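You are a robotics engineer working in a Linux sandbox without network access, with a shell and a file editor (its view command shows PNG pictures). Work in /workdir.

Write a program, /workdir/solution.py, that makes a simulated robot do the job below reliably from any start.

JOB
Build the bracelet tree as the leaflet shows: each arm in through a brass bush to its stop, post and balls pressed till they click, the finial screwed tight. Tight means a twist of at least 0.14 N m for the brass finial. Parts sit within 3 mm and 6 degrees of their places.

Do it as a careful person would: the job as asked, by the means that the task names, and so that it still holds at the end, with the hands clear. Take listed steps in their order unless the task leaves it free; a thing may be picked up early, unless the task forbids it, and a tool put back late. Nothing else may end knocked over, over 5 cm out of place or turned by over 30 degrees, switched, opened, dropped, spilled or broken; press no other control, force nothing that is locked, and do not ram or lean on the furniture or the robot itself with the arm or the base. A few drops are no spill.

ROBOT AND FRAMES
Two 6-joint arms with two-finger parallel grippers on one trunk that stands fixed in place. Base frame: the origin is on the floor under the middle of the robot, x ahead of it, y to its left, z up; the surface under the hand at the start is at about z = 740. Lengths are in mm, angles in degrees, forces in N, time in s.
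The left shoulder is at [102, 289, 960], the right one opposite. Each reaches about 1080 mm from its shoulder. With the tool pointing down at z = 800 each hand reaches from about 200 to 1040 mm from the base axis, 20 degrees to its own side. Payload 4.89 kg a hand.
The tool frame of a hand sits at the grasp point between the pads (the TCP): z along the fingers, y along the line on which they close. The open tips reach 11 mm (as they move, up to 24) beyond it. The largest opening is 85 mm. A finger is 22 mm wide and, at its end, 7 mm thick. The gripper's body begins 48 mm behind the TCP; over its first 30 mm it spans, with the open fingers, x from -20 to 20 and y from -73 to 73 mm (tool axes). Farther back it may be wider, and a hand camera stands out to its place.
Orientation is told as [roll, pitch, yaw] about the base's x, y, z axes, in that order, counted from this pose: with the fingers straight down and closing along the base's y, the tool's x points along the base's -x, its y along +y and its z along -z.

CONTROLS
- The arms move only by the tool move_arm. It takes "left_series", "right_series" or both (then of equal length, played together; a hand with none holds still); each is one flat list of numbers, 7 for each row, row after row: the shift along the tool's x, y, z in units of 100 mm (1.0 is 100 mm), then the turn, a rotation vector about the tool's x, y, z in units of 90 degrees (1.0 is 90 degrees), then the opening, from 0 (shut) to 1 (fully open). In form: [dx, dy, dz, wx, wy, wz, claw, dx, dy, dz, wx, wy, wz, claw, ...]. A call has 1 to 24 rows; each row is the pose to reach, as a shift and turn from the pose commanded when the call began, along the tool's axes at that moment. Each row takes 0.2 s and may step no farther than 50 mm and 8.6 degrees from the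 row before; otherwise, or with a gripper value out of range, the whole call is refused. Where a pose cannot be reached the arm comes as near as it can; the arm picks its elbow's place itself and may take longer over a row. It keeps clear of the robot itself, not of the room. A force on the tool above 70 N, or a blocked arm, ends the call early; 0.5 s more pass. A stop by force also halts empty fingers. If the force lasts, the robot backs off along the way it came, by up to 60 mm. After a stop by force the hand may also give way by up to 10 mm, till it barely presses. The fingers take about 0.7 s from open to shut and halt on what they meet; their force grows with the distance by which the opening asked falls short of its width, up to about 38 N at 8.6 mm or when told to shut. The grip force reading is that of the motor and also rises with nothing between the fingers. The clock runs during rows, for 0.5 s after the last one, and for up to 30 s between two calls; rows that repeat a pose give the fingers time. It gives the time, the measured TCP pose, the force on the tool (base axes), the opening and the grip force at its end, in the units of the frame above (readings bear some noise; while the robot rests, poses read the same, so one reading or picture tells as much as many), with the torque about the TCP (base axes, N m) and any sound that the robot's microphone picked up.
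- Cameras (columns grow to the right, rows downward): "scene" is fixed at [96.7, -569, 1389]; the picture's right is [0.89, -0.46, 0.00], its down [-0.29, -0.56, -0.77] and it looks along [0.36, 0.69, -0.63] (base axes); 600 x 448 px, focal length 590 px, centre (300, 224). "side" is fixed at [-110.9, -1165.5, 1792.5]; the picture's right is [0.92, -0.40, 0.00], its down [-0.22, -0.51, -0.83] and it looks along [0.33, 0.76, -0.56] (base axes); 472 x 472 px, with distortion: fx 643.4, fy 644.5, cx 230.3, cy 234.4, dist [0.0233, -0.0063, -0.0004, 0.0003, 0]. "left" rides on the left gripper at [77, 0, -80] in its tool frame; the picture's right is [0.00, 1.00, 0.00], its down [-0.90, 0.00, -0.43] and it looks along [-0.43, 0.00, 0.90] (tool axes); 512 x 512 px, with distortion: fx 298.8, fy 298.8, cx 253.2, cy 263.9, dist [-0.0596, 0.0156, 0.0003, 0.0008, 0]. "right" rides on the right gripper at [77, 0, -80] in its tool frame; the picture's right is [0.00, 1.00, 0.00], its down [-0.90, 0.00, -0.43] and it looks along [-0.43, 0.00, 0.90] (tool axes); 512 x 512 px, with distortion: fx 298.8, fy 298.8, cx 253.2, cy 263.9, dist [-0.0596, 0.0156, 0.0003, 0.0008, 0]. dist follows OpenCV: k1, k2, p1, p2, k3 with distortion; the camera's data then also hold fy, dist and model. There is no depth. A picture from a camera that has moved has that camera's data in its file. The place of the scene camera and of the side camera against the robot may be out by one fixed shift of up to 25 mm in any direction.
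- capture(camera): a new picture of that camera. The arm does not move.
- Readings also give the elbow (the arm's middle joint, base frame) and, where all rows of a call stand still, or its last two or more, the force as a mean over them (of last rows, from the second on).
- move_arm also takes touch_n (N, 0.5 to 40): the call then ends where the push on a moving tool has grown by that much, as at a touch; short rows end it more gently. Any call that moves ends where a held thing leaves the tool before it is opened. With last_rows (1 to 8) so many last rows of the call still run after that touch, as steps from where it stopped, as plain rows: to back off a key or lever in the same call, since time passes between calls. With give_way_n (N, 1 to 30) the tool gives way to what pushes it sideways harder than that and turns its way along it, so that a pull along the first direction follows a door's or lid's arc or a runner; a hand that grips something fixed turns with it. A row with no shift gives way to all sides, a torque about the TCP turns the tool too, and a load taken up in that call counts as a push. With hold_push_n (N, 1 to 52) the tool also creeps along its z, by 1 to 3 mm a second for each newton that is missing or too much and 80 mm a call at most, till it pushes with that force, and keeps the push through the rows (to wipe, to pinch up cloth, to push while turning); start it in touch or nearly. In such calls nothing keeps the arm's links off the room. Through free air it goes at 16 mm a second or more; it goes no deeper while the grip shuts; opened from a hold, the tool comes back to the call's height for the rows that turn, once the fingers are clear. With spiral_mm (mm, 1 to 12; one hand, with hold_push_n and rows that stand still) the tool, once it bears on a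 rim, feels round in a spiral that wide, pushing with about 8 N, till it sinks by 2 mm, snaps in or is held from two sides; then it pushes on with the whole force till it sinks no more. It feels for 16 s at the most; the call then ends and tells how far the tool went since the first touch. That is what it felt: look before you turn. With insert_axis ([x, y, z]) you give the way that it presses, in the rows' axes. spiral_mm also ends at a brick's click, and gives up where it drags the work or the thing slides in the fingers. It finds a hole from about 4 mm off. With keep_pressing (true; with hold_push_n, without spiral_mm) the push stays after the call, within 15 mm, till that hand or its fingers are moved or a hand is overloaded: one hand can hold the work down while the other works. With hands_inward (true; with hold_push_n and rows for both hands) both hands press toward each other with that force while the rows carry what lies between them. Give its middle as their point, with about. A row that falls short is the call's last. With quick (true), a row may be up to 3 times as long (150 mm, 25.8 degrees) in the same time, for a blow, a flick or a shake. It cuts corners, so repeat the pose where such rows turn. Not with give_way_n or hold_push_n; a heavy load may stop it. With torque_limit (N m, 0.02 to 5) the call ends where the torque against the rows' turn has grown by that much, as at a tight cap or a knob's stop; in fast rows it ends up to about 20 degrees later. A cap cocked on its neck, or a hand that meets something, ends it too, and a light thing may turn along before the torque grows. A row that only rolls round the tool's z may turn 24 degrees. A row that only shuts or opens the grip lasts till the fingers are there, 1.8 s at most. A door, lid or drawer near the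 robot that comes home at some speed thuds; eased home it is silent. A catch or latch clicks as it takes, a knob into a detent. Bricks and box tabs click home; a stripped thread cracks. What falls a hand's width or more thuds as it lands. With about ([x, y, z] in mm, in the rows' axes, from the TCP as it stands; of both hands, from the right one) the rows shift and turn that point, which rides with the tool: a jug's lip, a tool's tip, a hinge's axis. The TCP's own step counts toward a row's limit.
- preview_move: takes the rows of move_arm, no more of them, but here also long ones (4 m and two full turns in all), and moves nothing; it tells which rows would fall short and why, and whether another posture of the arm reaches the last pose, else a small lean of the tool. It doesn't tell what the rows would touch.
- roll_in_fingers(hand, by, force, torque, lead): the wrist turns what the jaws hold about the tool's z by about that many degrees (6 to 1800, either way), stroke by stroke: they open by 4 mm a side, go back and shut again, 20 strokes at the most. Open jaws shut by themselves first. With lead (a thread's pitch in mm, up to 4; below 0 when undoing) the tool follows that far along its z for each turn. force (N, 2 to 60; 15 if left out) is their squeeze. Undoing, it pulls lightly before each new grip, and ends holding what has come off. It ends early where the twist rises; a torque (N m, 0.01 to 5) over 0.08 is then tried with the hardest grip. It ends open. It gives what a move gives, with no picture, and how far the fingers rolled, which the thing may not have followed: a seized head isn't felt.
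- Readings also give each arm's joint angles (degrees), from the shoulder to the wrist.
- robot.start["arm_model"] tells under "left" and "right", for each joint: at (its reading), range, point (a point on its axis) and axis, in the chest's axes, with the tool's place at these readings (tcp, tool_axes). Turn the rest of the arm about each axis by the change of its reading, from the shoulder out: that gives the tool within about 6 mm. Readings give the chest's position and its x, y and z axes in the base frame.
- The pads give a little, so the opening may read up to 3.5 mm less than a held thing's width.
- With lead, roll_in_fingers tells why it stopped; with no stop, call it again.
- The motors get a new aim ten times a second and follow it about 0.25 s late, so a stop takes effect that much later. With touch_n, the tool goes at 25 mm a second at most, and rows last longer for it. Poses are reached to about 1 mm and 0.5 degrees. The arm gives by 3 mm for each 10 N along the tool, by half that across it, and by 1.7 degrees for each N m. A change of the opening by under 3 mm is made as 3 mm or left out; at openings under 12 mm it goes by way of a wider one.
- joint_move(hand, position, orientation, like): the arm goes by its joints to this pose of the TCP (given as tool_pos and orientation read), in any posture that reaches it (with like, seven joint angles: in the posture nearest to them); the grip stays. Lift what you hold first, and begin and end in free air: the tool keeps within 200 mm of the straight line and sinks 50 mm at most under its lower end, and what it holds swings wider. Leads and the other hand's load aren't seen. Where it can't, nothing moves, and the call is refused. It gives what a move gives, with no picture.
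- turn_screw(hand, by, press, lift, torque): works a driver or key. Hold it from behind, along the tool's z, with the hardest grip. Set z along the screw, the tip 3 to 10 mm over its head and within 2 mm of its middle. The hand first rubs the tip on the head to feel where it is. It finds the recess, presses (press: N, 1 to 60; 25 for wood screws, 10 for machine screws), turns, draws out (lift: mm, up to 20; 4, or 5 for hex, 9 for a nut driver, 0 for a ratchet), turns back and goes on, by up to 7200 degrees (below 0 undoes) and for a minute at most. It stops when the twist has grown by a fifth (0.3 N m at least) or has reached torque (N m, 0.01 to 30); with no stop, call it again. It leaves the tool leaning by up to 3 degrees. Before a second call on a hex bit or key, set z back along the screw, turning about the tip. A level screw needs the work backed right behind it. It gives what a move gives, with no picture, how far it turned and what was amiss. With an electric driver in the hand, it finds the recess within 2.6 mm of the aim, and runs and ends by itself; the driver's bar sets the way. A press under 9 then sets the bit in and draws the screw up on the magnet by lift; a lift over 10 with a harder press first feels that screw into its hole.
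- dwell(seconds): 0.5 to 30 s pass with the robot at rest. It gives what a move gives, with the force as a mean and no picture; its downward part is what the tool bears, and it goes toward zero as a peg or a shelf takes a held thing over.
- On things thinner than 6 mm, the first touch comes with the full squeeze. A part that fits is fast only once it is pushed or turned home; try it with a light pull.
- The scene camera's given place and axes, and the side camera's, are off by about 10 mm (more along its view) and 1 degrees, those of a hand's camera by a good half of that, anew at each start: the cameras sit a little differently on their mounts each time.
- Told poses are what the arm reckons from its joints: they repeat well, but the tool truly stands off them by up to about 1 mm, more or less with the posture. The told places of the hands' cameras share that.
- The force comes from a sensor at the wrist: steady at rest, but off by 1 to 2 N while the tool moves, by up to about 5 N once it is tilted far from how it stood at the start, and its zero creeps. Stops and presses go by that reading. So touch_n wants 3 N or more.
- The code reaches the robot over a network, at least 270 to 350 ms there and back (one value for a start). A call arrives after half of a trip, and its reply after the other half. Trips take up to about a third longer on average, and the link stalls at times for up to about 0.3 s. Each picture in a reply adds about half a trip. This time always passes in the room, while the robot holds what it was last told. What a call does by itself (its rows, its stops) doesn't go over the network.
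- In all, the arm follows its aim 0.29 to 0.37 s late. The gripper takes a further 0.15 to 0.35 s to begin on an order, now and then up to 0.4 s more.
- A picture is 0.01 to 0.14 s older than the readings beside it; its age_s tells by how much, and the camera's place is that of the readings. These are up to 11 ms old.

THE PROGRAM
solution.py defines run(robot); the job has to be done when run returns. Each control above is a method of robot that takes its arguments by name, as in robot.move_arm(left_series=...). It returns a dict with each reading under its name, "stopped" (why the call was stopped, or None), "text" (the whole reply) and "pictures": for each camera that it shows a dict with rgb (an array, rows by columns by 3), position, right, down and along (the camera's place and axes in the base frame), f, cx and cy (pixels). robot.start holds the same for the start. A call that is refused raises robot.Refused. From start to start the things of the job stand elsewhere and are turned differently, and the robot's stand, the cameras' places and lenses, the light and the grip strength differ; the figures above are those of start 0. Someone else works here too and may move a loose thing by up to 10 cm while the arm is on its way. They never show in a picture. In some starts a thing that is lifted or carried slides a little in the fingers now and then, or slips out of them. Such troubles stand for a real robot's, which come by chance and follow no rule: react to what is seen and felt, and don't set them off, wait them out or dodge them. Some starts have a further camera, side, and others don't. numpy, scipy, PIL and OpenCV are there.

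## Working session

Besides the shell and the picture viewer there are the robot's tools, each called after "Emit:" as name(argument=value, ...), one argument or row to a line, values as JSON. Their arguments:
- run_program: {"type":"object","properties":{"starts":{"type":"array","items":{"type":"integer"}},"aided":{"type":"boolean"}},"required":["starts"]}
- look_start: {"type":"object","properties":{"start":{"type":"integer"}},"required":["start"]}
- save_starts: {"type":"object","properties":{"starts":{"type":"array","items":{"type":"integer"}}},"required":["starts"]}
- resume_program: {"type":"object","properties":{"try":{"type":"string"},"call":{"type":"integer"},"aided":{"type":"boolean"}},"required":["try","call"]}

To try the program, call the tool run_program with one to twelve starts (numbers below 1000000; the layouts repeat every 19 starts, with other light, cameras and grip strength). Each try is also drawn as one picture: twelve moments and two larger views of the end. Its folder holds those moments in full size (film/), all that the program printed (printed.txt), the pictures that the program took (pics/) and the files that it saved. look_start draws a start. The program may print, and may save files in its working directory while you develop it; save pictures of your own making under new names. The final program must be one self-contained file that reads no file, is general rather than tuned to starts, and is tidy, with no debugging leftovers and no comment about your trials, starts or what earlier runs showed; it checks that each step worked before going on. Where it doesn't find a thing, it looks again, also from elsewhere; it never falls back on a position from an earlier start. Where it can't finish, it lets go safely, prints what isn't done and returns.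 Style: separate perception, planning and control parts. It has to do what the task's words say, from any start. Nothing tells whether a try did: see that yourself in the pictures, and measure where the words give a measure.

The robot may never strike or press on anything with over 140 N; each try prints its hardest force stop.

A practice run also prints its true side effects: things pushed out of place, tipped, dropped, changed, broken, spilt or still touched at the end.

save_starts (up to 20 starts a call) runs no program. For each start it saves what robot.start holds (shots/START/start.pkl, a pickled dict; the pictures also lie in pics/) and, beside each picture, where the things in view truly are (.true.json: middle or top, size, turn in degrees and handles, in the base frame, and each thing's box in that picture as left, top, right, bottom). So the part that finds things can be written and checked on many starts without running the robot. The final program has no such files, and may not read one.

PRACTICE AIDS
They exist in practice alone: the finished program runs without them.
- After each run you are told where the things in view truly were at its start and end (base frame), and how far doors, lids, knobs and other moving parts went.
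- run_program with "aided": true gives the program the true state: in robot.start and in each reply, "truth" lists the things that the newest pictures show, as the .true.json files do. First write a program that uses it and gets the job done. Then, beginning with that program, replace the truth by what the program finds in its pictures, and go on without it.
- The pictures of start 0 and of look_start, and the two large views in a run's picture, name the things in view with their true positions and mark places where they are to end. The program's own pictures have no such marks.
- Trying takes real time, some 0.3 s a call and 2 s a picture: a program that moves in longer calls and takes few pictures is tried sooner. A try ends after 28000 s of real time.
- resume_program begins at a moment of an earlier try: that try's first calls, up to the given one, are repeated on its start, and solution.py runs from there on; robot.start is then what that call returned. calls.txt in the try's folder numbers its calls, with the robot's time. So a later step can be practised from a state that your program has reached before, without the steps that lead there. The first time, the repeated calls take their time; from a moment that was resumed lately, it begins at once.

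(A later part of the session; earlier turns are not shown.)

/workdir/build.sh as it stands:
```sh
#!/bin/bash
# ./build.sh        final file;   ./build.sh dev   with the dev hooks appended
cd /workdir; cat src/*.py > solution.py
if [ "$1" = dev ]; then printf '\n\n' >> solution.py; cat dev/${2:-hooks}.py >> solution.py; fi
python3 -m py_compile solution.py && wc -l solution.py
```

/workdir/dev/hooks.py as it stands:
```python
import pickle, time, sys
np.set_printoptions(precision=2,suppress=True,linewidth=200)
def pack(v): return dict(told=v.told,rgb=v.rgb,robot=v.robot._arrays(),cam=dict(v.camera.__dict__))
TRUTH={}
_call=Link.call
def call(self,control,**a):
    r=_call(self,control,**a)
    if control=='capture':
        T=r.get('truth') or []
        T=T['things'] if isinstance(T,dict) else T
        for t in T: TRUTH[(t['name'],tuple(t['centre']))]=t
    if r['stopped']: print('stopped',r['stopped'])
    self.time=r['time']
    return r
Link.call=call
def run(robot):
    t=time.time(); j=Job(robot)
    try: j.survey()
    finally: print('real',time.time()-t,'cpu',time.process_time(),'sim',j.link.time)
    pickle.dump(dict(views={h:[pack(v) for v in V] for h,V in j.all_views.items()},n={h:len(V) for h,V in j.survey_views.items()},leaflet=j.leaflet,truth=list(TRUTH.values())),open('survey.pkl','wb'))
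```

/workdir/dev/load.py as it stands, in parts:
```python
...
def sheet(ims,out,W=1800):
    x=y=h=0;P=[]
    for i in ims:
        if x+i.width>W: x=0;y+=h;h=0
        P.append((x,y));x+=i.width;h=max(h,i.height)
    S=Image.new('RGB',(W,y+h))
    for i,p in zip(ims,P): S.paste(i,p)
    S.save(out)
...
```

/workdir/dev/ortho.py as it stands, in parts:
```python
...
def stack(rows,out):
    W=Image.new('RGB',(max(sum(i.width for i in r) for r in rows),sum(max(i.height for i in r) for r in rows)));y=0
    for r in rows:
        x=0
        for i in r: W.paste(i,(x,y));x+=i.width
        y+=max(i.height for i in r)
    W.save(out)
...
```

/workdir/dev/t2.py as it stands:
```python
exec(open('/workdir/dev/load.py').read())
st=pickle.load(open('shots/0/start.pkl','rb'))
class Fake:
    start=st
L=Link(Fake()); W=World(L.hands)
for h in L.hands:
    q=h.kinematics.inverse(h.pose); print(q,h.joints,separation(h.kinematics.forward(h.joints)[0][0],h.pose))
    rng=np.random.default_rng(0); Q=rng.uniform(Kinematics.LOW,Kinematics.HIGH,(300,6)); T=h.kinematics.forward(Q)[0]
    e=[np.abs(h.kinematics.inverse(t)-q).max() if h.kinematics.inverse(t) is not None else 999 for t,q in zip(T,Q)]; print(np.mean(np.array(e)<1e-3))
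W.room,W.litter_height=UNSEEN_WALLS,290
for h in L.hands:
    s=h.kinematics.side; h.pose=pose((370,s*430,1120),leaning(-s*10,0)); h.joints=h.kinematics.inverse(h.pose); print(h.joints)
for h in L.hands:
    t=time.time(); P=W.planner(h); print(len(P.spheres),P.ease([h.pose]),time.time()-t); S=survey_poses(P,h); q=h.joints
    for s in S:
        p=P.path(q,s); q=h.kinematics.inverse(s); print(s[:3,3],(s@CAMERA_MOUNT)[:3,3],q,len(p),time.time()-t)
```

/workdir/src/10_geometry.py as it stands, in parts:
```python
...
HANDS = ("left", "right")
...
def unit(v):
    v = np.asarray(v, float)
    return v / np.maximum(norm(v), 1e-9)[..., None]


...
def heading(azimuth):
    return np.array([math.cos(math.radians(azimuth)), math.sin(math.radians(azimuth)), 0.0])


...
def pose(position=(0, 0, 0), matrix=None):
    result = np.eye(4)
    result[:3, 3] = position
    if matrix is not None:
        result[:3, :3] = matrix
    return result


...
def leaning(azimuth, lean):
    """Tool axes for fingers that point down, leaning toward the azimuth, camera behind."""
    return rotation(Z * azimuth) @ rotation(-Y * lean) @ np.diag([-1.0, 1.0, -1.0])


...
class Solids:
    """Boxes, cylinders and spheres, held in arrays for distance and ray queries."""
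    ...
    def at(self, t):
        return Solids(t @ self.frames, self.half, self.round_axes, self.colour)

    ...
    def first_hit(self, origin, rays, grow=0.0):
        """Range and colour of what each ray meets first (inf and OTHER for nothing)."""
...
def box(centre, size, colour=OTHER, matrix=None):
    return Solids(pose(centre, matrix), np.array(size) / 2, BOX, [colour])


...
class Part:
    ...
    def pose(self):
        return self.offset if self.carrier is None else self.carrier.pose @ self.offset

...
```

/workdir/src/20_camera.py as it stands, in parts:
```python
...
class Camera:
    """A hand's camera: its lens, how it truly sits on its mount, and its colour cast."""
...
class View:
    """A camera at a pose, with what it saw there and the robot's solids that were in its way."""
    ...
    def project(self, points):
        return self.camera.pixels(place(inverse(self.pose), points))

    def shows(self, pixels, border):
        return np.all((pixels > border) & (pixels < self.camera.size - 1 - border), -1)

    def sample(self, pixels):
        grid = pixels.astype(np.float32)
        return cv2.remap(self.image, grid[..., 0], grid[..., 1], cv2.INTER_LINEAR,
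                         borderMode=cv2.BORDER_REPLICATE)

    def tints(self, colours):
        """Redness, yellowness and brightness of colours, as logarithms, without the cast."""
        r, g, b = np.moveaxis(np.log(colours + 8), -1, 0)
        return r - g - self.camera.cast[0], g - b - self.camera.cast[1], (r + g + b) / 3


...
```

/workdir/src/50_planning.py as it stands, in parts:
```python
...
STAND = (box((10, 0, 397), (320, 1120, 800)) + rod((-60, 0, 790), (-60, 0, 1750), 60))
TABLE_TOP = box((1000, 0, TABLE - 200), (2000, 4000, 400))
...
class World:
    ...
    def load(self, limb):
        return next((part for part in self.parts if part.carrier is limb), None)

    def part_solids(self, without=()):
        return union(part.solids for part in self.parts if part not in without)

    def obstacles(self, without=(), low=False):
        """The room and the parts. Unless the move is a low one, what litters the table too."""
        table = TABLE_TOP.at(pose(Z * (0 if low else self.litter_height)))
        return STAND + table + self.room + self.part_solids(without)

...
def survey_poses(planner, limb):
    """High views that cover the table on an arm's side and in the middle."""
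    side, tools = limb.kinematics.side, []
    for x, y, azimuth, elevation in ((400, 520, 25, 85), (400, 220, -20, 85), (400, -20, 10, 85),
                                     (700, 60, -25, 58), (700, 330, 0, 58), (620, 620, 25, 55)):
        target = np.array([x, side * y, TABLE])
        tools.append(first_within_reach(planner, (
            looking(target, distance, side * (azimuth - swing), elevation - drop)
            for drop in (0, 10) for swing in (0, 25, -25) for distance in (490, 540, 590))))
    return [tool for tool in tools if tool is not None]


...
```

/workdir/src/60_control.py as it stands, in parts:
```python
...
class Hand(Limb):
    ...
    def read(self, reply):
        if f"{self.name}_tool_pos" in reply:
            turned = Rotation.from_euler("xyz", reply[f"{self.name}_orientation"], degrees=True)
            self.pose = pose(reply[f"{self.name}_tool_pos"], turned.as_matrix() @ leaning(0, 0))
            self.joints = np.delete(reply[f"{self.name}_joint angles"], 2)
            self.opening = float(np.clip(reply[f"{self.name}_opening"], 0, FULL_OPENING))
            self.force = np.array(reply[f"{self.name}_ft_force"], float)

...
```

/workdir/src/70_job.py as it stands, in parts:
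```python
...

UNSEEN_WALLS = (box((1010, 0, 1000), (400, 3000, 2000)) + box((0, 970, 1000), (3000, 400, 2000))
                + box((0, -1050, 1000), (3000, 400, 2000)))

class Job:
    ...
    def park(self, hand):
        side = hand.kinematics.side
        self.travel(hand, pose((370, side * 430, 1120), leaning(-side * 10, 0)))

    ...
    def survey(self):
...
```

```bash
cd /workdir; python3 - <<'E'
s=open('src/50_planning.py').read()
s=s.replace('''        table = TABLE_TOP.at(pose(Z * (0 if low else self.litter_height)))
        return STAND + table + self.room + self.part_solids(without)''','''        litter = Solids() if low else TABLE_TOP.at(pose((260, 0, self.litter_height)))
        return STAND + TABLE_TOP + litter + self.room + self.part_solids(without)''')
open('src/50_planning.py','w').write(s)
E
python3 dev/t2.py
```

```text
[-17.61   7.25  95.97 103.25  90.1  -17.61] [-17.6   7.2  96.  103.3  90.1 -17.6] (np.float64(0.31776892310971555), np.float64(0.06991989409217987))
0.8766666666666667
[20.53 12.02 86.02 98.14 90.04 20.63] [20.5 12.  86.  98.1 90.  20.6] (np.float64(0.35522052599732407), np.float64(0.035760438629522585))
0.8766666666666667
[-27.43 -29.73 114.93  85.19  90.   -37.43]
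[-27.43 -29.73 114.93  85.19  90.   -37.43]
176 42.266072649478254 0.002952098846435547
[ 401.2   520.56 1126.2 ] [ 361.29  501.95 1228.14] [-35.8   -9.03  97.93  68.69  93.77 -10.13] 8 0.013406038284301758
[ 401.25  219.55 1126.2 ] [ 359.87  234.61 1228.14] [12.36 -3.4  92.92 69.14 92.67 -7.16] 11 0.022710561752319336
[ 401.31  -19.77 1126.2 ] [ 357.94  -27.42 1228.14] [32.12 13.28 75.86 73.61 76.39 40.25] 9 0.029366016387939453
[ 542.17  133.6  1084.71] [ 464.67  169.74 1155.54] [ 16.46   4.27  96.   106.65  89.04  -8.49] 9 0.03600263595581055
[ 525.85  330.   1084.71] [ 440.34  330.   1155.54] [ -5.82  -7.88 107.73 106.28  89.35  -5.78] 7 0.04164385795593262
[ 446.03  538.88 1075.12] [ 365.28  501.22 1141.38] [-37.81 -20.2  119.17 108.2   87.91 -12.65] 8 0.04858803749084473
176 42.26607264947825 0.0020923614501953125
[ 401.2  -520.56 1126.2 ] [ 361.29 -501.95 1228.14] [-35.8   -9.03  97.93  68.69  93.77 -10.13] 8 0.01140451431274414
[ 401.25 -219.55 1126.2 ] [ 359.87 -234.61 1228.14] [12.36 -3.4  92.92 69.14 92.67 -7.16] 11 0.020715951919555664
[ 401.31   19.77 1126.2 ] [ 357.94   27.42 1228.14] [32.12 13.28 75.86 73.61 76.39 40.25] 9 0.027409076690673828
[ 542.17 -133.6  1084.71] [ 464.67 -169.74 1155.54] [ 16.46   4.27  96.   106.65  89.04  -8.49] 9 0.03415799140930176
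[ 525.85 -330.   1084.71] [ 440.34 -330.   1155.54] [ -5.82  -7.88 107.73 106.28  89.35  -5.78] 7 0.03995370864868164
[ 446.03 -538.88 1075.12] [ 365.28 -501.22 1141.38] [-37.81 -20.2  119.17 108.2   87.91 -12.65] 8 0.047281503677368164
```

```bash
cd /workdir; ./build.sh dev
```

```text
1108 solution.py
```

Emit:
run_program(
  starts=[1,4,14,15],
  aided=true,
)

```text
start 1: the program crashed; ended at 17 s after 8 calls; force stops 0; side effects: none; picture: runs/009_start1/film.png
truly, at the start (base frame, mm): weighted tree foot middle [636.0, 400.0, 755.0], turned 84.0 degrees; square collar middle [457.0, 380.0, 748.0], turned 179.0 degrees; cross arm middle [511.0, 714.0, 765.0], turned -64.0 degrees; cross arm middle [529.0, 676.0, 765.0], turned -64.0 degrees; cross arm middle [547.0, 638.0, 765.0], turned -64.0 degrees; cross arm middle [565.0, 601.0, 765.0], turned -64.0 degrees; cross arm middle [584.0, 562.0, 765.0], turned -64.0 degrees; tree post middle [650.0, 189.0, 755.0], turned -76.0 degrees; end ball middle [438.0, 31.0, 758.0], turned -92.0 degrees; end ball middle [436.0, -29.0, 758.0], turned -92.0 degrees; end ball middle [503.0, 29.0, 758.0], turned -92.0 degrees; end ball middle [501.0, -31.0, 758.0], turned -92.0 degrees; end ball middle [568.0, 26.0, 758.0], turned -92.0 degrees; brass finial middle [566.0, -34.0, 765.0], turned -92.0 degrees; knob board middle [502.0, -1.0, 747.0], turned -92.0 degrees; arm rest board middle [553.0, 641.0, 752.0], turned -64.0 degrees
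truly, at the end (base frame, mm): weighted tree foot middle [636.0, 400.0, 755.0], turned 84.0 degrees; square collar middle [457.0, 380.0, 748.0], turned 179.0 degrees; cross arm middle [511.0, 714.0, 765.0], turned -64.0 degrees; cross arm middle [529.0, 676.0, 765.0], turned -64.0 degrees; cross arm middle [547.0, 638.0, 765.0], turned -64.0 degrees; cross arm middle [565.0, 601.0, 765.0], turned -64.0 degrees; cross arm middle [584.0, 562.0, 765.0], turned -64.0 degrees; tree post middle [650.0, 189.0, 755.0], turned -76.0 degrees; end ball middle [438.0, 31.0, 758.0], turned -92.0 degrees; end ball middle [436.0, -29.0, 758.0], turned -92.0 degrees; end ball middle [503.0, 29.0, 758.0], turned -92.0 degrees; end ball middle [501.0, -31.0, 758.0], turned -92.0 degrees; end ball middle [568.0, 26.0, 758.0], turned -92.0 degrees; brass finial middle [566.0, -34.0, 765.0], turned -92.0 degrees; arm rest board middle [553.0, 641.0, 752.0], turned -64.0 degrees; blue lead middle [511.0, -240.0, 743.0]
real 15.888349056243896 cpu 0.415644382 sim 16.5
Traceback (most recent call last):
  File "solution.py", line 1106, in run
    try: j.survey()
         ~~~~~~~~^^
  File "solution.py", line 1067, in survey
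    views[hand] = self.look_from(hand, survey_poses(world.planner(hand), hand))
                  ~~~~~~~~~~~~~~^^^^^^^^^^^^^^^^^^^^^^^^^^^^^^^^^^^^^^^^^^^^^^^
  File "solution.py", line 1053, in look_from
    views.append(hand.look())
                 ~~~~~~~~~^^
  File "solution.py", line 1014, in look
    picture = self.link.call("capture", camera=self.name)["pictures"][self.name]
              ~~~~~~~~~~~~~~^^^^^^^^^^^^^^^^^^^^^^^^^^^^^
  File "solution.py", line 1101, in call
    self.time=r['time']
              ~^^^^^^^^
KeyError: 'time'

start 4: the program crashed; ended at 17 s after 8 calls; force stops 0; side effects: none; picture: runs/009_start4/film.png
truly, at the start (base frame, mm): weighted tree foot middle [541.0, -3.0, 755.0], turned -60.0 degrees; square collar middle [295.0, 95.0, 748.0], turned -96.0 degrees; cross arm middle [477.0, 316.0, 765.0], turned -64.0 degrees; cross arm middle [495.0, 278.0, 765.0], turned -64.0 degrees; cross arm middle [513.0, 240.0, 765.0], turned -64.0 degrees; cross arm middle [531.0, 203.0, 765.0], turned -64.0 degrees; cross arm middle [550.0, 165.0, 765.0], turned -64.0 degrees; tree post middle [457.0, -198.0, 755.0], turned -97.0 degrees; end ball middle [441.0, -360.0, 758.0], turned -64.0 degrees; end ball middle [467.0, -414.0, 758.0], turned -64.0 degrees; end ball middle [499.0, -331.0, 758.0], turned -64.0 degrees; end ball middle [525.0, -385.0, 758.0], turned -64.0 degrees; end ball middle [557.0, -302.0, 758.0], turned -64.0 degrees; brass finial middle [584.0, -356.0, 765.0], turned -64.0 degrees; knob board middle [512.0, -358.0, 747.0], turned -64.0 degrees; leaflet middle [789.0, 91.0, 873.0], turned -81.0 degrees
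truly, at the end (base frame, mm): weighted tree foot middle [541.0, -3.0, 755.0], turned -60.0 degrees; square collar middle [295.0, 95.0, 748.0], turned -96.0 degrees; cross arm middle [477.0, 316.0, 765.0], turned -64.0 degrees; cross arm middle [495.0, 278.0, 765.0], turned -64.0 degrees; cross arm middle [513.0, 240.0, 765.0], turned -64.0 degrees; cross arm middle [531.0, 203.0, 765.0], turned -64.0 degrees; cross arm middle [550.0, 165.0, 765.0], turned -64.0 degrees; tree post middle [457.0, -198.0, 755.0], turned -97.0 degrees; end ball middle [441.0, -360.0, 758.0], turned -64.0 degrees; end ball middle [467.0, -414.0, 758.0], turned -64.0 degrees; end ball middle [499.0, -331.0, 758.0], turned -64.0 degrees; end ball middle [525.0, -385.0, 758.0], turned -64.0 degrees; end ball middle [557.0, -302.0, 758.0], turned -64.0 degrees; brass finial middle [584.0, -356.0, 765.0], turned -64.0 degrees; blue plug middle [494.0, -532.0, 747.0], turned -90.0 degrees; knob board middle [512.0, -358.0, 747.0], turned -64.0 degrees
stopped stopped in row 7 (left hand): the arm was blocked; the commanded pose is now the measured one
stopped stopped in row 3 (left hand): the arm was blocked (forearm on something outside); the commanded pose is now the measured one
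real 13.458919763565063 cpu 0.471621321 sim 17.2
Traceback (most recent call last):
  File "solution.py", line 1106, in run
    try: j.survey()
         ~~~~~~~~^^
  File "solution.py", line 1067, in survey
    views[hand] = self.look_from(hand, survey_poses(world.planner(hand), hand))
                  ~~~~~~~~~~~~~~^^^^^^^^^^^^^^^^^^^^^^^^^^^^^^^^^^^^^^^^^^^^^^^
  File "solution.py", line 1052, in look_from
    self.travel(hand, tool)
    ~~~~~~~~~~~^^^^^^^^^^^^
  File "solution.py", line 1043, in travel
    raise Setback(f"the {hand.name} hand fell short")
<run_path>.Setback: the left hand fell short

start 14: the program crashed; ended at 17 s after 8 calls; force stops 0; side effects: none; picture: runs/009_start14/film.png
truly, at the start (base frame, mm): weighted tree foot middle [485.0, 44.0, 755.0], turned 141.0 degrees; square collar middle [316.0, 32.0, 748.0], turned -3.0 degrees; cross arm middle [489.0, 367.0, 765.0], turned -100.0 degrees; cross arm middle [482.0, 325.0, 765.0], turned -100.0 degrees; cross arm middle [475.0, 284.0, 765.0], turned -100.0 degrees; cross arm middle [468.0, 244.0, 765.0], turned -100.0 degrees; cross arm middle [460.0, 201.0, 765.0], turned -100.0 degrees; tree post middle [395.0, -126.0, 755.0], turned -95.0 degrees; end ball middle [386.0, -235.0, 758.0], turned -92.0 degrees; end ball middle [384.0, -294.0, 758.0], turned -92.0 degrees; end ball middle [451.0, -237.0, 758.0], turned -92.0 degrees; end ball middle [449.0, -297.0, 758.0], turned -92.0 degrees; end ball middle [516.0, -239.0, 758.0], turned -92.0 degrees; brass finial middle [514.0, -299.0, 765.0], turned -92.0 degrees; leaflet middle [738.0, 136.0, 873.0], turned -101.0 degrees; arm rest board middle [481.0, 284.0, 752.0], turned -100.0 degrees
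truly, at the end (base frame, mm): weighted tree foot middle [485.0, 44.0, 755.0], turned 141.0 degrees; square collar middle [316.0, 32.0, 748.0], turned -3.0 degrees; cross arm middle [489.0, 367.0, 765.0], turned -100.0 degrees; cross arm middle [482.0, 325.0, 765.0], turned -100.0 degrees; cross arm middle [475.0, 284.0, 765.0], turned -100.0 degrees; cross arm middle [468.0, 244.0, 765.0], turned -100.0 degrees; cross arm middle [460.0, 201.0, 765.0], turned -100.0 degrees; tree post middle [395.0, -126.0, 755.0], turned -95.0 degrees; end ball middle [386.0, -235.0, 758.0], turned -92.0 degrees; end ball middle [384.0, -294.0, 758.0], turned -92.0 degrees; end ball middle [451.0, -237.0, 758.0], turned -92.0 degrees; end ball middle [449.0, -297.0, 758.0], turned -92.0 degrees; end ball middle [516.0, -239.0, 758.0], turned -92.0 degrees; brass finial middle [514.0, -299.0, 765.0], turned -92.0 degrees; blue plug middle [444.0, -482.0, 747.0], turned -90.0 degrees; salt lamp middle [574.0, -511.0, 835.0], turned -90.0 degrees
real 15.940696716308594 cpu 0.42416807 sim 16.2
Traceback (most recent call last):
  File "solution.py", line 1106, in run
    try: j.survey()
         ~~~~~~~~^^
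  File "solution.py", line 1067, in survey
    views[hand] = self.look_from(hand, survey_poses(world.planner(hand), hand))
                  ~~~~~~~~~~~~~~^^^^^^^^^^^^^^^^^^^^^^^^^^^^^^^^^^^^^^^^^^^^^^^
  File "solution.py", line 1053, in look_from
    views.append(hand.look())
                 ~~~~~~~~~^^
  File "solution.py", line 1014, in look
    picture = self.link.call("capture", camera=self.name)["pictures"][self.name]
              ~~~~~~~~~~~~~~^^^^^^^^^^^^^^^^^^^^^^^^^^^^^
  File "solution.py", line 1101, in call
    self.time=r['time']
              ~^^^^^^^^
KeyError: 'time'

start 15: the program crashed; ended at 16 s after 8 calls; force stops 0; side effects: none; picture: runs/009_start15/film.png
truly, at the start (base frame, mm): weighted tree foot middle [320.0, 30.0, 755.0], turned 18.0 degrees; square collar middle [549.0, -23.0, 748.0], turned -106.0 degrees; cross arm middle [365.0, 370.0, 765.0], turned -122.0 degrees; cross arm middle [343.0, 335.0, 765.0], turned -122.0 degrees; cross arm middle [320.0, 299.0, 765.0], turned -122.0 degrees; cross arm middle [299.0, 265.0, 765.0], turned -122.0 degrees; cross arm middle [276.0, 228.0, 765.0], turned -122.0 degrees; tree post middle [350.0, -118.0, 755.0], turned -94.0 degrees; end ball middle [254.0, -216.0, 758.0], turned -102.0 degrees; end ball middle [242.0, -275.0, 758.0], turned -102.0 degrees; end ball middle [317.0, -229.0, 758.0], turned -102.0 degrees; end ball middle [305.0, -288.0, 758.0], turned -102.0 degrees; end ball middle [381.0, -243.0, 758.0], turned -102.0 degrees; brass finial middle [369.0, -301.0, 765.0], turned -102.0 degrees; leaflet middle [730.0, -58.0, 873.0], turned -79.0 degrees; knob board middle [311.0, -259.0, 747.0], turned -102.0 degrees
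truly, at the end (base frame, mm): weighted tree foot middle [320.0, 30.0, 755.0], turned 18.0 degrees; square collar middle [549.0, -23.0, 748.0], turned -106.0 degrees; cross arm middle [365.0, 370.0, 765.0], turned -122.0 degrees; cross arm middle [343.0, 335.0, 765.0], turned -122.0 degrees; cross arm middle [320.0, 299.0, 765.0], turned -122.0 degrees; cross arm middle [299.0, 265.0, 765.0], turned -122.0 degrees; cross arm middle [276.0, 228.0, 765.0], turned -122.0 degrees; tree post middle [350.0, -118.0, 755.0], turned -94.0 degrees; end ball middle [254.0, -216.0, 758.0], turned -102.0 degrees; end ball middle [242.0, -275.0, 758.0], turned -102.0 degrees; end ball middle [317.0, -229.0, 758.0], turned -102.0 degrees; end ball middle [305.0, -288.0, 758.0], turned -102.0 degrees; end ball middle [381.0, -243.0, 758.0], turned -102.0 degrees; brass finial middle [369.0, -301.0, 765.0], turned -102.0 degrees; blue plug middle [444.0, -482.0, 747.0], turned -90.0 degrees; salt lamp middle [574.0, -511.0, 835.0], turned -90.0 degrees
real 13.634939432144165 cpu 0.41140651 sim 15.4
Traceback (most recent call last):
  File "solution.py", line 1106, in run
    try: j.survey()
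         ~~~~~~~~^^
  File "solution.py", line 1067, in survey
    views[hand] = self.look_from(hand, survey_poses(world.planner(hand), hand))
                  ~~~~~~~~~~~~~~^^^^^^^^^^^^^^^^^^^^^^^^^^^^^^^^^^^^^^^^^^^^^^^
  File "solution.py", line 1053, in look_from
    views.append(hand.look())
                 ~~~~~~~~~^^
  File "solution.py", line 1014, in look
    picture = self.link.call("capture", camera=self.name)["pictures"][self.name]
              ~~~~~~~~~~~~~~^^^^^^^^^^^^^^^^^^^^^^^^^^^^^
  File "solution.py", line 1101, in call
    self.time=r['time']
              ~^^^^^^^^
KeyError: 'time'
```

```bash
cd /workdir; python3 - <<'E'
s=open('src/50_planning.py').read()
a=s.index('    for x, y, azimuth, elevation in ((400, 520'); b=s.index('        target = np.array([x, side')
s=s[:a]+'''    for x, y, azimuth, elevation in ((420, 620, 70, 60), (680, 500, 35, 55), (400, 300, -15, 85),
                                     (400, 0, 10, 85), (700, 0, -25, 58), (700, 250, 0, 58)):
'''+s[b:]
open('src/50_planning.py','w').write(s)
s=open('src/70_job.py').read()
s=s.replace('''UNSEEN_WALLS = (box((1010, 0, 1000), (400, 3000, 2000)) + box((0, 970, 1000), (3000, 400, 2000))
                + box((0, -1050, 1000), (3000, 400, 2000)))''','''UNSEEN_WALLS = (box((1010, 0, 1000), (400, 3000, 2000)) + box((0, 820, 1000), (3000, 400, 2000))
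                + box((0, -820, 1000), (3000, 400, 2000)))''')
s=s.replace("pose((370, side * 430, 1120), leaning(-side * 10, 0))","pose((380, side * 380, 1120), leaning(0, 0))")
open('src/70_job.py','w').write(s)
s=open('dev/hooks.py').read()
s=s.replace("self.time=r['time']","self.time=r.get('time',getattr(self,'time',0))").replace("if r['stopped']","if r.get('stopped')")
open('dev/hooks.py','w').write(s)
s=open('dev/t2.py').read()
s=s.replace("pose((370,s*430,1120),leaning(-s*10,0))","pose((380,s*380,1120),leaning(0,0))")
open('dev/t2.py','w').write(s)
E
python3 dev/t2.py | sed -n 5,13p; ./build.sh dev
```

```text
[-17.42 -27.72 113.97  86.24  90.   -17.42]
[-17.42 -27.72 113.97  86.24  90.   -17.42]
176 44.27598252940287 0.0030517578125
[ 364.59  467.76 1090.58] [ 336.21  389.78 1164.35] [-32.31 -31.75 121.14  92.92  92.72  37.61] 12 0.013612508773803711
[ 522.76  389.9  1075.12] [ 449.78  338.79 1141.38] [-10.99  -9.51 111.35 110.5   93.83  23.72] 7 0.02078080177307129
[ 401.28  299.66 1126.2 ] [ 358.75  311.05 1228.14] [  1.12  -8.09  97.19  69.11  94.83 -13.03] 10 0.02781081199645996
[ 401.31    0.23 1126.2 ] [ 357.94   -7.42 1228.14] [30.43 11.33 78.17 73.58 76.85 38.58] 11 0.03642106056213379
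[ 542.17   73.6  1084.71] [ 464.67  109.74 1155.54] [ 22.53   8.83  90.88 106.16  89.72  -2.45] 9 0.04242706298828125
[ 525.85  250.   1084.71] [ 440.34  250.   1155.54] [  4.63  -4.6  104.85 106.69  90.52   4.6 ] 7 0.04808688163757324
1108 solution.py
```

Emit:
run_program(
  starts=[1,4,12,15],
  aided=true,
)

```text
start 1: the program ran to its end; ended at 126 s after 62 calls; force stops 0; side effects: none; picture: runs/010_start1/film.png
truly, at the start (base frame, mm): weighted tree foot middle [636.0, 400.0, 755.0], turned 84.0 degrees; square collar middle [457.0, 380.0, 748.0], turned 179.0 degrees; cross arm middle [511.0, 714.0, 765.0], turned -64.0 degrees; cross arm middle [529.0, 676.0, 765.0], turned -64.0 degrees; cross arm middle [547.0, 638.0, 765.0], turned -64.0 degrees; cross arm middle [565.0, 601.0, 765.0], turned -64.0 degrees; cross arm middle [584.0, 562.0, 765.0], turned -64.0 degrees; tree post middle [650.0, 189.0, 755.0], turned -76.0 degrees; end ball middle [438.0, 31.0, 758.0], turned -92.0 degrees; end ball middle [436.0, -29.0, 758.0], turned -92.0 degrees; end ball middle [503.0, 29.0, 758.0], turned -92.0 degrees; end ball middle [501.0, -31.0, 758.0], turned -92.0 degrees; end ball middle [568.0, 26.0, 758.0], turned -92.0 degrees; brass finial middle [566.0, -34.0, 765.0], turned -92.0 degrees; knob board middle [502.0, -1.0, 747.0], turned -92.0 degrees; arm rest board middle [553.0, 641.0, 752.0], turned -64.0 degrees
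truly, at the end (base frame, mm): weighted tree foot middle [636.0, 400.0, 755.0], turned 84.0 degrees; square collar middle [457.0, 380.0, 748.0], turned 179.0 degrees; cross arm middle [511.0, 714.0, 765.0], turned -64.0 degrees; cross arm middle [529.0, 676.0, 765.0], turned -64.0 degrees; cross arm middle [547.0, 638.0, 765.0], turned -64.0 degrees; cross arm middle [565.0, 601.0, 765.0], turned -64.0 degrees; cross arm middle [584.0, 562.0, 765.0], turned -64.0 degrees; tree post middle [650.0, 189.0, 755.0], turned -76.0 degrees; end ball middle [438.0, 31.0, 758.0], turned -92.0 degrees; end ball middle [436.0, -29.0, 758.0], turned -92.0 degrees; end ball middle [503.0, 29.0, 758.0], turned -92.0 degrees; end ball middle [501.0, -31.0, 758.0], turned -92.0 degrees; end ball middle [568.0, 26.0, 758.0], turned -92.0 degrees; brass finial middle [566.0, -34.0, 765.0], turned -92.0 degrees; blue lead middle [511.0, -240.0, 743.0]
rough [274, 365] [ 760.97 -397.11  874.  ] [-0.88  0.    0.47] [(array([-5.56,  2.9 , -6.85]), array([0.26, 0.43, 0.39])), (array([ 1.85, -0.65, -7.61]), array([ 0.32,  0.5 , -0.31]))]
fine [1405, 3265] [ 976.04 -546.39  874.  ] [-0.87 -0.    0.5 ] [(array([-5.59,  2.7 , -7.41]), array([0.23, 0.47, 0.36])), (array([ 1.28,  0.08, -8.34]), array([ 0.35,  0.57, -0.33]))]
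real 120.15176105499268 cpu 7.682646905 sim 126.3

start 4: the program ran to its end; ended at 134 s after 62 calls; force stops 0; side effects: none; picture: runs/010_start4/film.png
truly, at the start (base frame, mm): weighted tree foot middle [541.0, -3.0, 755.0], turned -60.0 degrees; square collar middle [295.0, 95.0, 748.0], turned -96.0 degrees; cross arm middle [477.0, 316.0, 765.0], turned -64.0 degrees; cross arm middle [495.0, 278.0, 765.0], turned -64.0 degrees; cross arm middle [513.0, 240.0, 765.0], turned -64.0 degrees; cross arm middle [531.0, 203.0, 765.0], turned -64.0 degrees; cross arm middle [550.0, 165.0, 765.0], turned -64.0 degrees; tree post middle [457.0, -198.0, 755.0], turned -97.0 degrees; end ball middle [441.0, -360.0, 758.0], turned -64.0 degrees; end ball middle [467.0, -414.0, 758.0], turned -64.0 degrees; end ball middle [499.0, -331.0, 758.0], turned -64.0 degrees; end ball middle [525.0, -385.0, 758.0], turned -64.0 degrees; end ball middle [557.0, -302.0, 758.0], turned -64.0 degrees; brass finial middle [584.0, -356.0, 765.0], turned -64.0 degrees; knob board middle [512.0, -358.0, 747.0], turned -64.0 degrees; leaflet middle [789.0, 91.0, 873.0], turned -81.0 degrees
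truly, at the end (base frame, mm): weighted tree foot middle [541.0, -3.0, 755.0], turned -60.0 degrees; square collar middle [295.0, 95.0, 748.0], turned -96.0 degrees; cross arm middle [477.0, 316.0, 765.0], turned -64.0 degrees; cross arm middle [495.0, 278.0, 765.0], turned -64.0 degrees; cross arm middle [513.0, 240.0, 765.0], turned -64.0 degrees; cross arm middle [531.0, 203.0, 765.0], turned -64.0 degrees; cross arm middle [550.0, 165.0, 765.0], turned -64.0 degrees; tree post middle [457.0, -198.0, 755.0], turned -97.0 degrees; end ball middle [441.0, -360.0, 758.0], turned -64.0 degrees; end ball middle [467.0, -414.0, 758.0], turned -64.0 degrees; end ball middle [499.0, -331.0, 758.0], turned -64.0 degrees; end ball middle [525.0, -385.0, 758.0], turned -64.0 degrees; end ball middle [557.0, -302.0, 758.0], turned -64.0 degrees; brass finial middle [584.0, -356.0, 765.0], turned -64.0 degrees; knob board middle [512.0, -358.0, 747.0], turned -64.0 degrees; blue plug middle [494.0, -532.0, 747.0], turned -90.0 degrees
rough [530, 354] [766.52  94.09 874.  ] [-0.86 -0.12  0.5 ] [(array([ 5.22, -1.75,  0.04]), array([-0.19,  0.47,  0.16])), (array([ 4.83, -1.62,  2.25]), array([-0.  ,  0.01, -0.5 ]))]
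fine [5745, 4655] [766.38  91.33 874.  ] [-0.86 -0.13  0.5 ] [(array([ 4.1 , -1.52, -0.74]), array([-0.13,  0.58,  0.16])), (array([ 5.14, -1.8 ,  2.72]), array([ 0.03,  0.01, -0.52]))]
real 132.4954342842102 cpu 8.186787332 sim 133.6

start 12: the program ran to its end; ended at 136 s after 62 calls; force stops 0; side effects: none; picture: runs/010_start12/film.png
truly, at the start (base frame, mm): weighted tree foot middle [497.0, -56.0, 755.0], turned 21.0 degrees; square collar middle [357.0, -17.0, 748.0], turned 36.0 degrees; cross arm middle [549.0, 296.0, 765.0], turned -95.0 degrees; cross arm middle [545.0, 254.0, 765.0], turned -95.0 degrees; cross arm middle [542.0, 212.0, 765.0], turned -95.0 degrees; cross arm middle [538.0, 171.0, 765.0], turned -95.0 degrees; cross arm middle [534.0, 128.0, 765.0], turned -95.0 degrees; tree post middle [418.0, -257.0, 755.0], turned -77.0 degrees; end ball middle [378.0, -365.0, 758.0], turned -103.0 degrees; end ball middle [365.0, -423.0, 758.0], turned -103.0 degrees; end ball middle [442.0, -379.0, 758.0], turned -103.0 degrees; end ball middle [428.0, -438.0, 758.0], turned -103.0 degrees; end ball middle [505.0, -394.0, 758.0], turned -103.0 degrees; brass finial middle [491.0, -453.0, 765.0], turned -103.0 degrees; arm rest board middle [548.0, 212.0, 752.0], turned -95.0 degrees; salt lamp middle [624.0, -611.0, 835.0], turned -90.0 degrees
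truly, at the end (base frame, mm): weighted tree foot middle [497.0, -56.0, 755.0], turned 21.0 degrees; square collar middle [357.0, -17.0, 748.0], turned 36.0 degrees; cross arm middle [549.0, 296.0, 765.0], turned -95.0 degrees; cross arm middle [545.0, 254.0, 765.0], turned -95.0 degrees; cross arm middle [542.0, 212.0, 765.0], turned -95.0 degrees; cross arm middle [538.0, 171.0, 765.0], turned -95.0 degrees; cross arm middle [534.0, 128.0, 765.0], turned -95.0 degrees; tree post middle [418.0, -257.0, 755.0], turned -77.0 degrees; end ball middle [378.0, -365.0, 758.0], turned -103.0 degrees; end ball middle [365.0, -423.0, 758.0], turned -103.0 degrees; end ball middle [442.0, -379.0, 758.0], turned -103.0 degrees; end ball middle [428.0, -438.0, 758.0], turned -103.0 degrees; end ball middle [505.0, -394.0, 758.0], turned -103.0 degrees; brass finial middle [491.0, -453.0, 765.0], turned -103.0 degrees; knob board middle [435.0, -409.0, 747.0], turned -103.0 degrees; blue plug middle [494.0, -582.0, 747.0], turned -90.0 degrees
rough [284, 533] [ 766.94 -134.53  874.  ] [-0.86 -0.09  0.5 ] [(array([-0.68, -9.53, -6.84]), array([-0.59,  0.33,  0.51])), (array([-1.62,  0.43,  0.49]), array([-0.12,  0.01, -0.39]))]
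fine [4455, 5656] [ 767.19 -138.4   874.  ] [-0.86 -0.09  0.5 ] [(array([-1.54, -9.05, -6.9 ]), array([-0.59,  0.42,  0.51])), (array([-1.97, -0.08,  1.02]), array([-0.19,  0.02, -0.34]))]
real 129.63012290000916 cpu 8.070797067 sim 135.3

start 15: the program ran to its end; ended at 136 s after 63 calls; force stops 0; side effects: none; picture: runs/010_start15/film.png
truly, at the start (base frame, mm): weighted tree foot middle [320.0, 30.0, 755.0], turned 18.0 degrees; square collar middle [549.0, -23.0, 748.0], turned -106.0 degrees; cross arm middle [365.0, 370.0, 765.0], turned -122.0 degrees; cross arm middle [343.0, 335.0, 765.0], turned -122.0 degrees; cross arm middle [320.0, 299.0, 765.0], turned -122.0 degrees; cross arm middle [299.0, 265.0, 765.0], turned -122.0 degrees; cross arm middle [276.0, 228.0, 765.0], turned -122.0 degrees; tree post middle [350.0, -118.0, 755.0], turned -94.0 degrees; end ball middle [254.0, -216.0, 758.0], turned -102.0 degrees; end ball middle [242.0, -275.0, 758.0], turned -102.0 degrees; end ball middle [317.0, -229.0, 758.0], turned -102.0 degrees; end ball middle [305.0, -288.0, 758.0], turned -102.0 degrees; end ball middle [381.0, -243.0, 758.0], turned -102.0 degrees; brass finial middle [369.0, -301.0, 765.0], turned -102.0 degrees; leaflet middle [730.0, -58.0, 873.0], turned -79.0 degrees; knob board middle [311.0, -259.0, 747.0], turned -102.0 degrees
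truly, at the end (base frame, mm): weighted tree foot middle [320.0, 30.0, 755.0], turned 18.0 degrees; square collar middle [549.0, -23.0, 748.0], turned -106.0 degrees; cross arm middle [365.0, 370.0, 765.0], turned -122.0 degrees; cross arm middle [343.0, 335.0, 765.0], turned -122.0 degrees; cross arm middle [320.0, 299.0, 765.0], turned -122.0 degrees; cross arm middle [299.0, 265.0, 765.0], turned -122.0 degrees; cross arm middle [276.0, 228.0, 765.0], turned -122.0 degrees; tree post middle [350.0, -118.0, 755.0], turned -94.0 degrees; end ball middle [254.0, -216.0, 758.0], turned -102.0 degrees; end ball middle [242.0, -275.0, 758.0], turned -102.0 degrees; end ball middle [317.0, -229.0, 758.0], turned -102.0 degrees; end ball middle [305.0, -288.0, 758.0], turned -102.0 degrees; end ball middle [381.0, -243.0, 758.0], turned -102.0 degrees; brass finial middle [369.0, -301.0, 765.0], turned -102.0 degrees; arm rest board middle [326.0, 296.0, 752.0], turned -122.0 degrees; blue plug middle [444.0, -482.0, 747.0], turned -90.0 degrees
rough [238, 580] [707.82 -58.25 874.  ] [-0.85 -0.17  0.5 ] [(array([-0.99,  2.54, -0.5 ]), array([ 0.07, -0.11, -0.85])), (array([-3.43,  3.03,  2.04]), array([-0.54, -0.21, -0.23]))]
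fine [3426, 5765] [708.18 -61.93 874.  ] [-0.85 -0.17  0.5 ] [(array([-1.47,  1.13,  1.52]), array([-0.1 , -0.09, -0.82])), (array([-4.  ,  3.48,  1.64]), array([-0.48, -0.18, -0.19]))]
real 129.88652849197388 cpu 6.573861487 sim 135.8
```

```bash
cd /workdir; cat >> dev/load.py <<'E'
def unpack(d,cams):
    k=tuple(d['cam']['centre'])+tuple(d['cam']['correction'].ravel())
    if k not in cams:
        c=Camera.__new__(Camera); c.__dict__.update(d['cam']); cams[k]=c
    return View(cams[k],d['told'],Solids(*d['robot']),d['rgb'])
def load_survey(d):
    D=pickle.load(open(f'/workdir/runs/{d}/survey.pkl','rb')); cams={}
    D['views']={h:[unpack(v,cams) for v in V] for h,V in D['views'].items()}
    return D
E
python3 - <<'E'
exec(open('/workdir/dev/load.py').read())
ims=[]
for d in ('010_start1','010_start12'):
    D=load_survey(d)
    for h in HANDS: ims+=[Image.fromarray(v.rgb).rotate(180).resize((320,320)) for v in D['views'][h][:6]]
sheet(ims,'v/a.png',1920)
E
```

```text
(no output)
```

View /workdir/v/a.png

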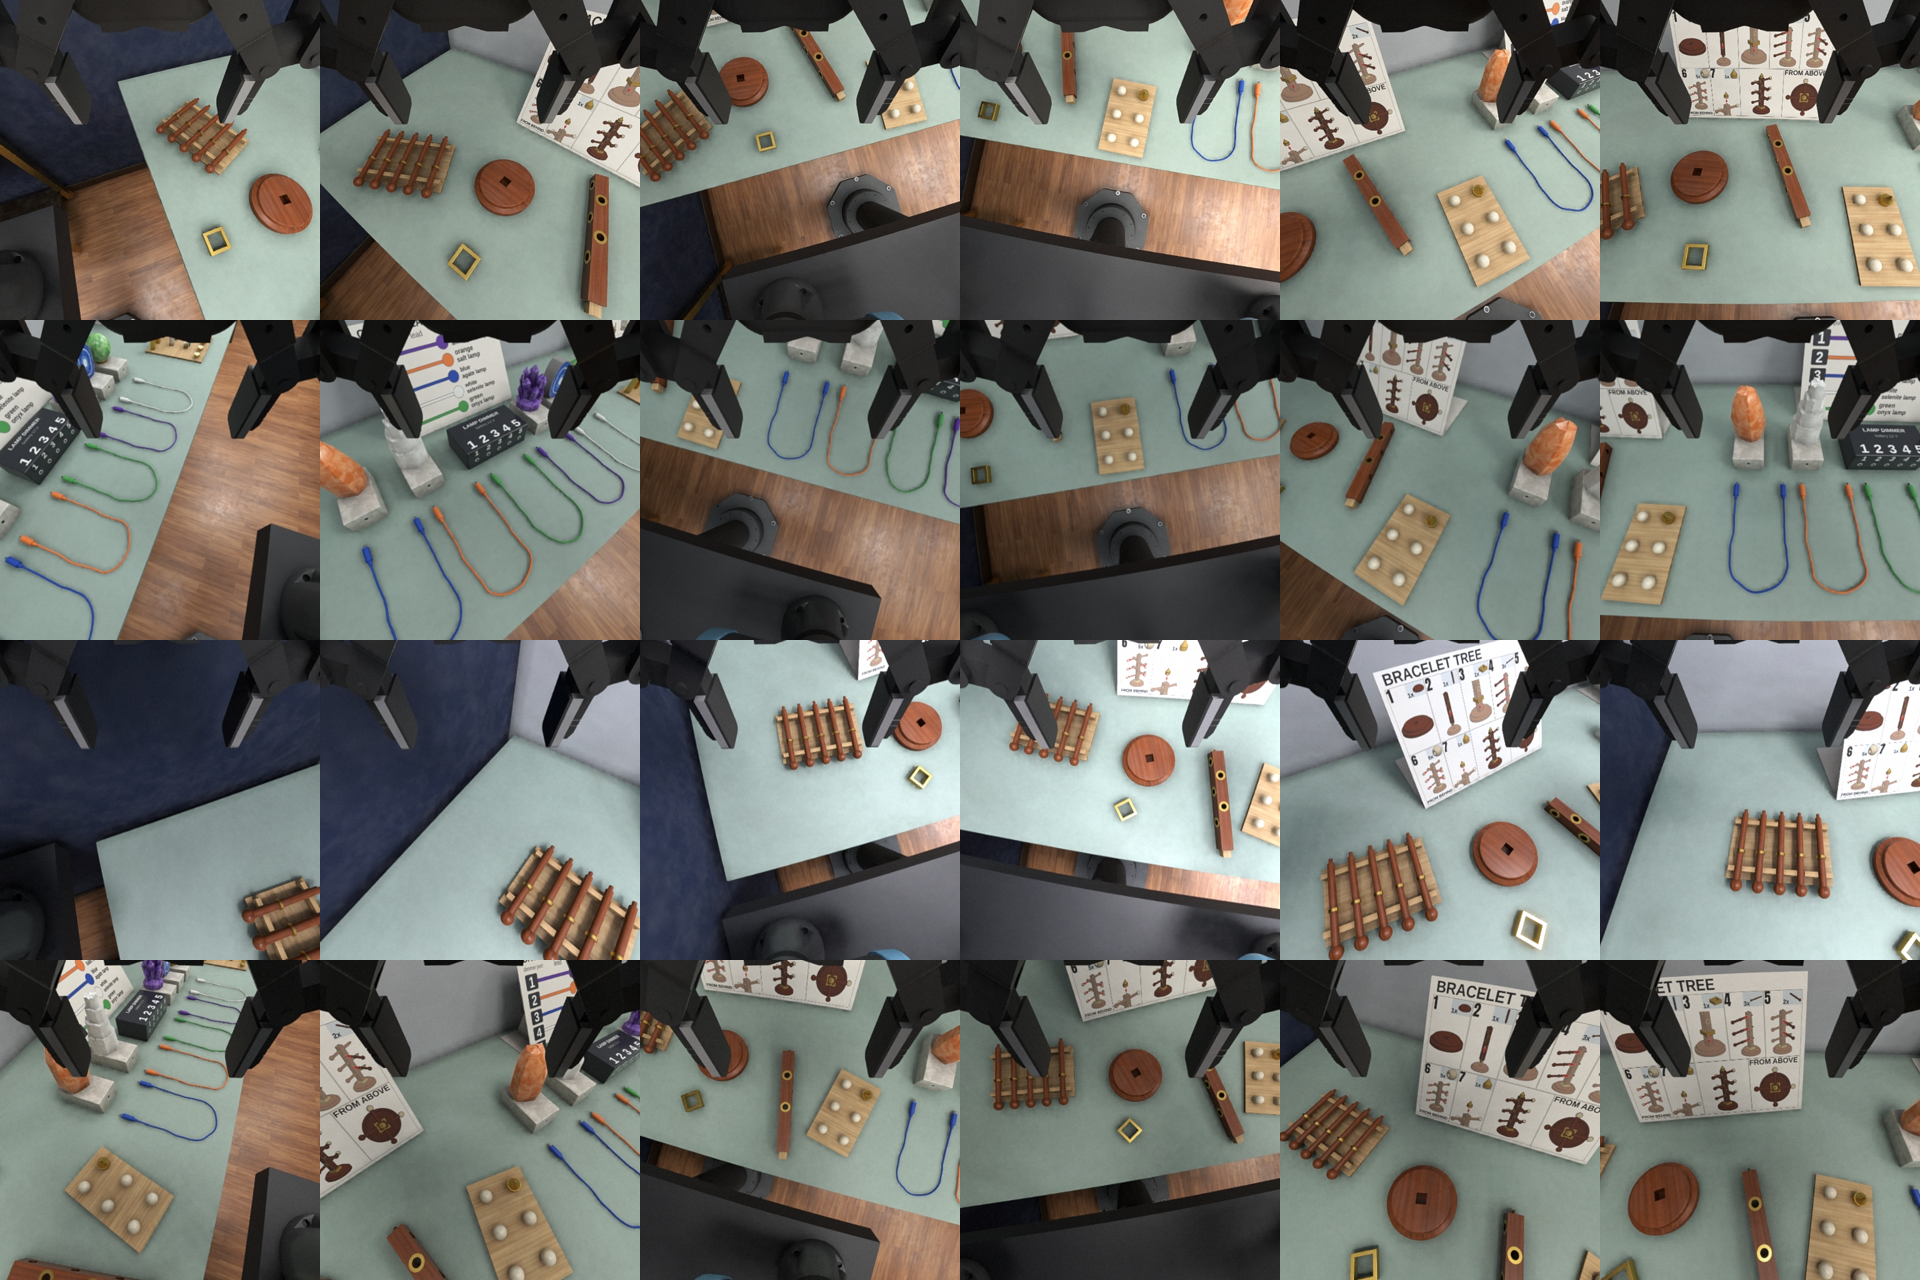

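```bash
cd /workdir; cat > dev/t3.py <<'E'
exec(open('/workdir/dev/load.py').read())
for d in sorted(glob.glob('runs/010_*')):
    D=load_survey(d[5:]); print(d)
    for h in HANDS:
        S={}
        for v in D['views'][h][:6]:
            pts={}
            for t in D['truth']:
                c=np.array(t['centre']); n=t['name'].split()[-1]; u=heading(t['yaw'])
                if n=='foot': pts.setdefault(n,[]).extend([c+15*Z+40*heading(a) for a in range(0,360,60)]); pts.setdefault('table',[]).extend([c-15*Z+90*heading(a) for a in range(0,360,30)])
                if n=='collar': pts.setdefault(n,[]).extend([c+8*Z+19.5*heading(t['yaw']+a) for a in range(0,360,90)])
                if n=='finial': pts.setdefault(n,[]).append(c-3*Z)
                if n=='ball': pts.setdefault(n,[]).append(c); pts.setdefault('tray',[]).append(c-10*Z+25*heading(t['yaw']+45))
            for n,P in pts.items():
                P=np.array(P); px=v.project(P); ok=v.shows(px,3)&(v.robot.first_hit(v.pose[:3,3],unit(P-v.pose[:3,3]),3)[0]>1e4)
                if ok.any(): S.setdefault(n,[]).append(np.median(np.stack(v.tints(v.sample(px[ok][None])[0]),1),0))
        print('  ',h,' | '.join(f"{n} "+' '.join(f'{a:.2f}..{b:.2f}' for a,b in zip(np.min(x,0),np.max(x,0))) for n,x in sorted(S.items())))
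E
python3 dev/t3.py
```

```text
runs/010_start1Traceback (most recent call last):
  File "/workdir/dev/t3.py", line 9, in <module>
    c=np.array(t['centre']); n=t['name'].split()[-1]; u=heading(t['yaw'])
                                                                ~^^^^^^^
KeyError: 'yaw'
```

```bash
cd /workdir; sed -i "s/; u=heading(t\['yaw'\])//" dev/t3.py; python3 dev/t3.py
```

```text
runs/010_start1
   left ball 0.00..0.04 0.03..0.10 5.44..5.56 | collar 0.14..0.16 0.53..0.60 4.19..5.15 | finial 0.25..0.33 0.83..0.92 4.28..4.52 | foot 0.51..0.57 0.33..0.43 4.12..4.58 | table -0.11..-0.10 0.06..0.07 4.85..5.22 | tray 0.14..0.16 0.26..0.27 5.23..5.33
   right ball 0.02..0.03 0.09..0.10 5.29..5.43 | collar 0.12..0.12 0.56..0.56 3.92..3.92 | finial 0.17..0.22 0.68..0.85 4.16..4.38 | foot 0.53..0.53 0.40..0.43 4.10..4.16 | table -0.13..-0.13 0.06..0.06 4.79..4.87 | tray 0.15..0.15 0.27..0.28 4.91..5.05
runs/010_start12
   left ball 0.01..0.01 0.04..0.04 5.55..5.55 | collar -0.00..0.00 0.00..0.33 5.45..5.57 | foot 0.44..0.48 0.19..0.25 4.72..4.86 | table -0.10..-0.09 0.01..0.02 5.23..5.39 | tray 0.12..0.12 0.21..0.21 5.42..5.42
   right ball 0.04..0.06 0.10..0.13 5.20..5.36 | collar 0.14..0.20 0.51..0.66 4.40..5.03 | finial 0.21..0.34 0.78..0.99 3.97..4.37 | foot 0.47..0.52 0.28..0.35 4.21..4.31 | table -0.11..-0.10 0.08..0.08 4.81..4.93 | tray 0.16..0.17 0.28..0.29 4.90..5.05
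runs/010_start15
   left ball 0.04..0.04 0.12..0.12 5.31..5.31 | collar 0.14..0.15 0.57..0.61 4.86..4.92 | finial 0.30..0.30 0.82..0.82 4.33..4.33 | foot 0.22..0.46 0.10..0.27 4.62..4.89 | table -0.11..-0.10 0.05..0.06 5.08..5.15 | tray 0.14..0.14 0.26..0.26 5.15..5.15
   right ball 0.03..0.05 0.09..0.12 4.97..5.26 | collar 0.16..0.17 0.53..0.56 4.31..4.65 | finial 0.13..0.27 0.58..0.84 4.09..4.60 | foot 0.44..0.54 0.23..0.38 4.10..4.34 | table -0.12..-0.11 0.06..0.06 4.77..4.93 | tray 0.15..0.16 0.27..0.29 4.81..4.91
runs/010_start4
   left ball 0.02..0.05 0.10..0.14 5.09..5.50 | collar 0.00..0.14 0.03..0.53 5.14..5.56 | finial 0.19..0.27 0.73..0.86 4.18..4.24 | foot 0.48..0.50 0.32..0.35 4.55..4.75 | table -0.10..-0.10 0.07..0.08 5.09..5.32 | tray 0.15..0.16 0.27..0.28 5.09..5.36
   right ball 0.03..0.04 0.11..0.13 5.19..5.29 | collar 0.11..0.18 0.51..0.66 3.80..4.92 | finial 0.24..0.32 0.79..0.99 3.92..4.34 | foot 0.50..0.53 0.33..0.42 4.22..4.28 | table -0.12..-0.12 0.07..0.08 4.81..4.89 | tray 0.16..0.17 0.29..0.30 4.81..5.08
```

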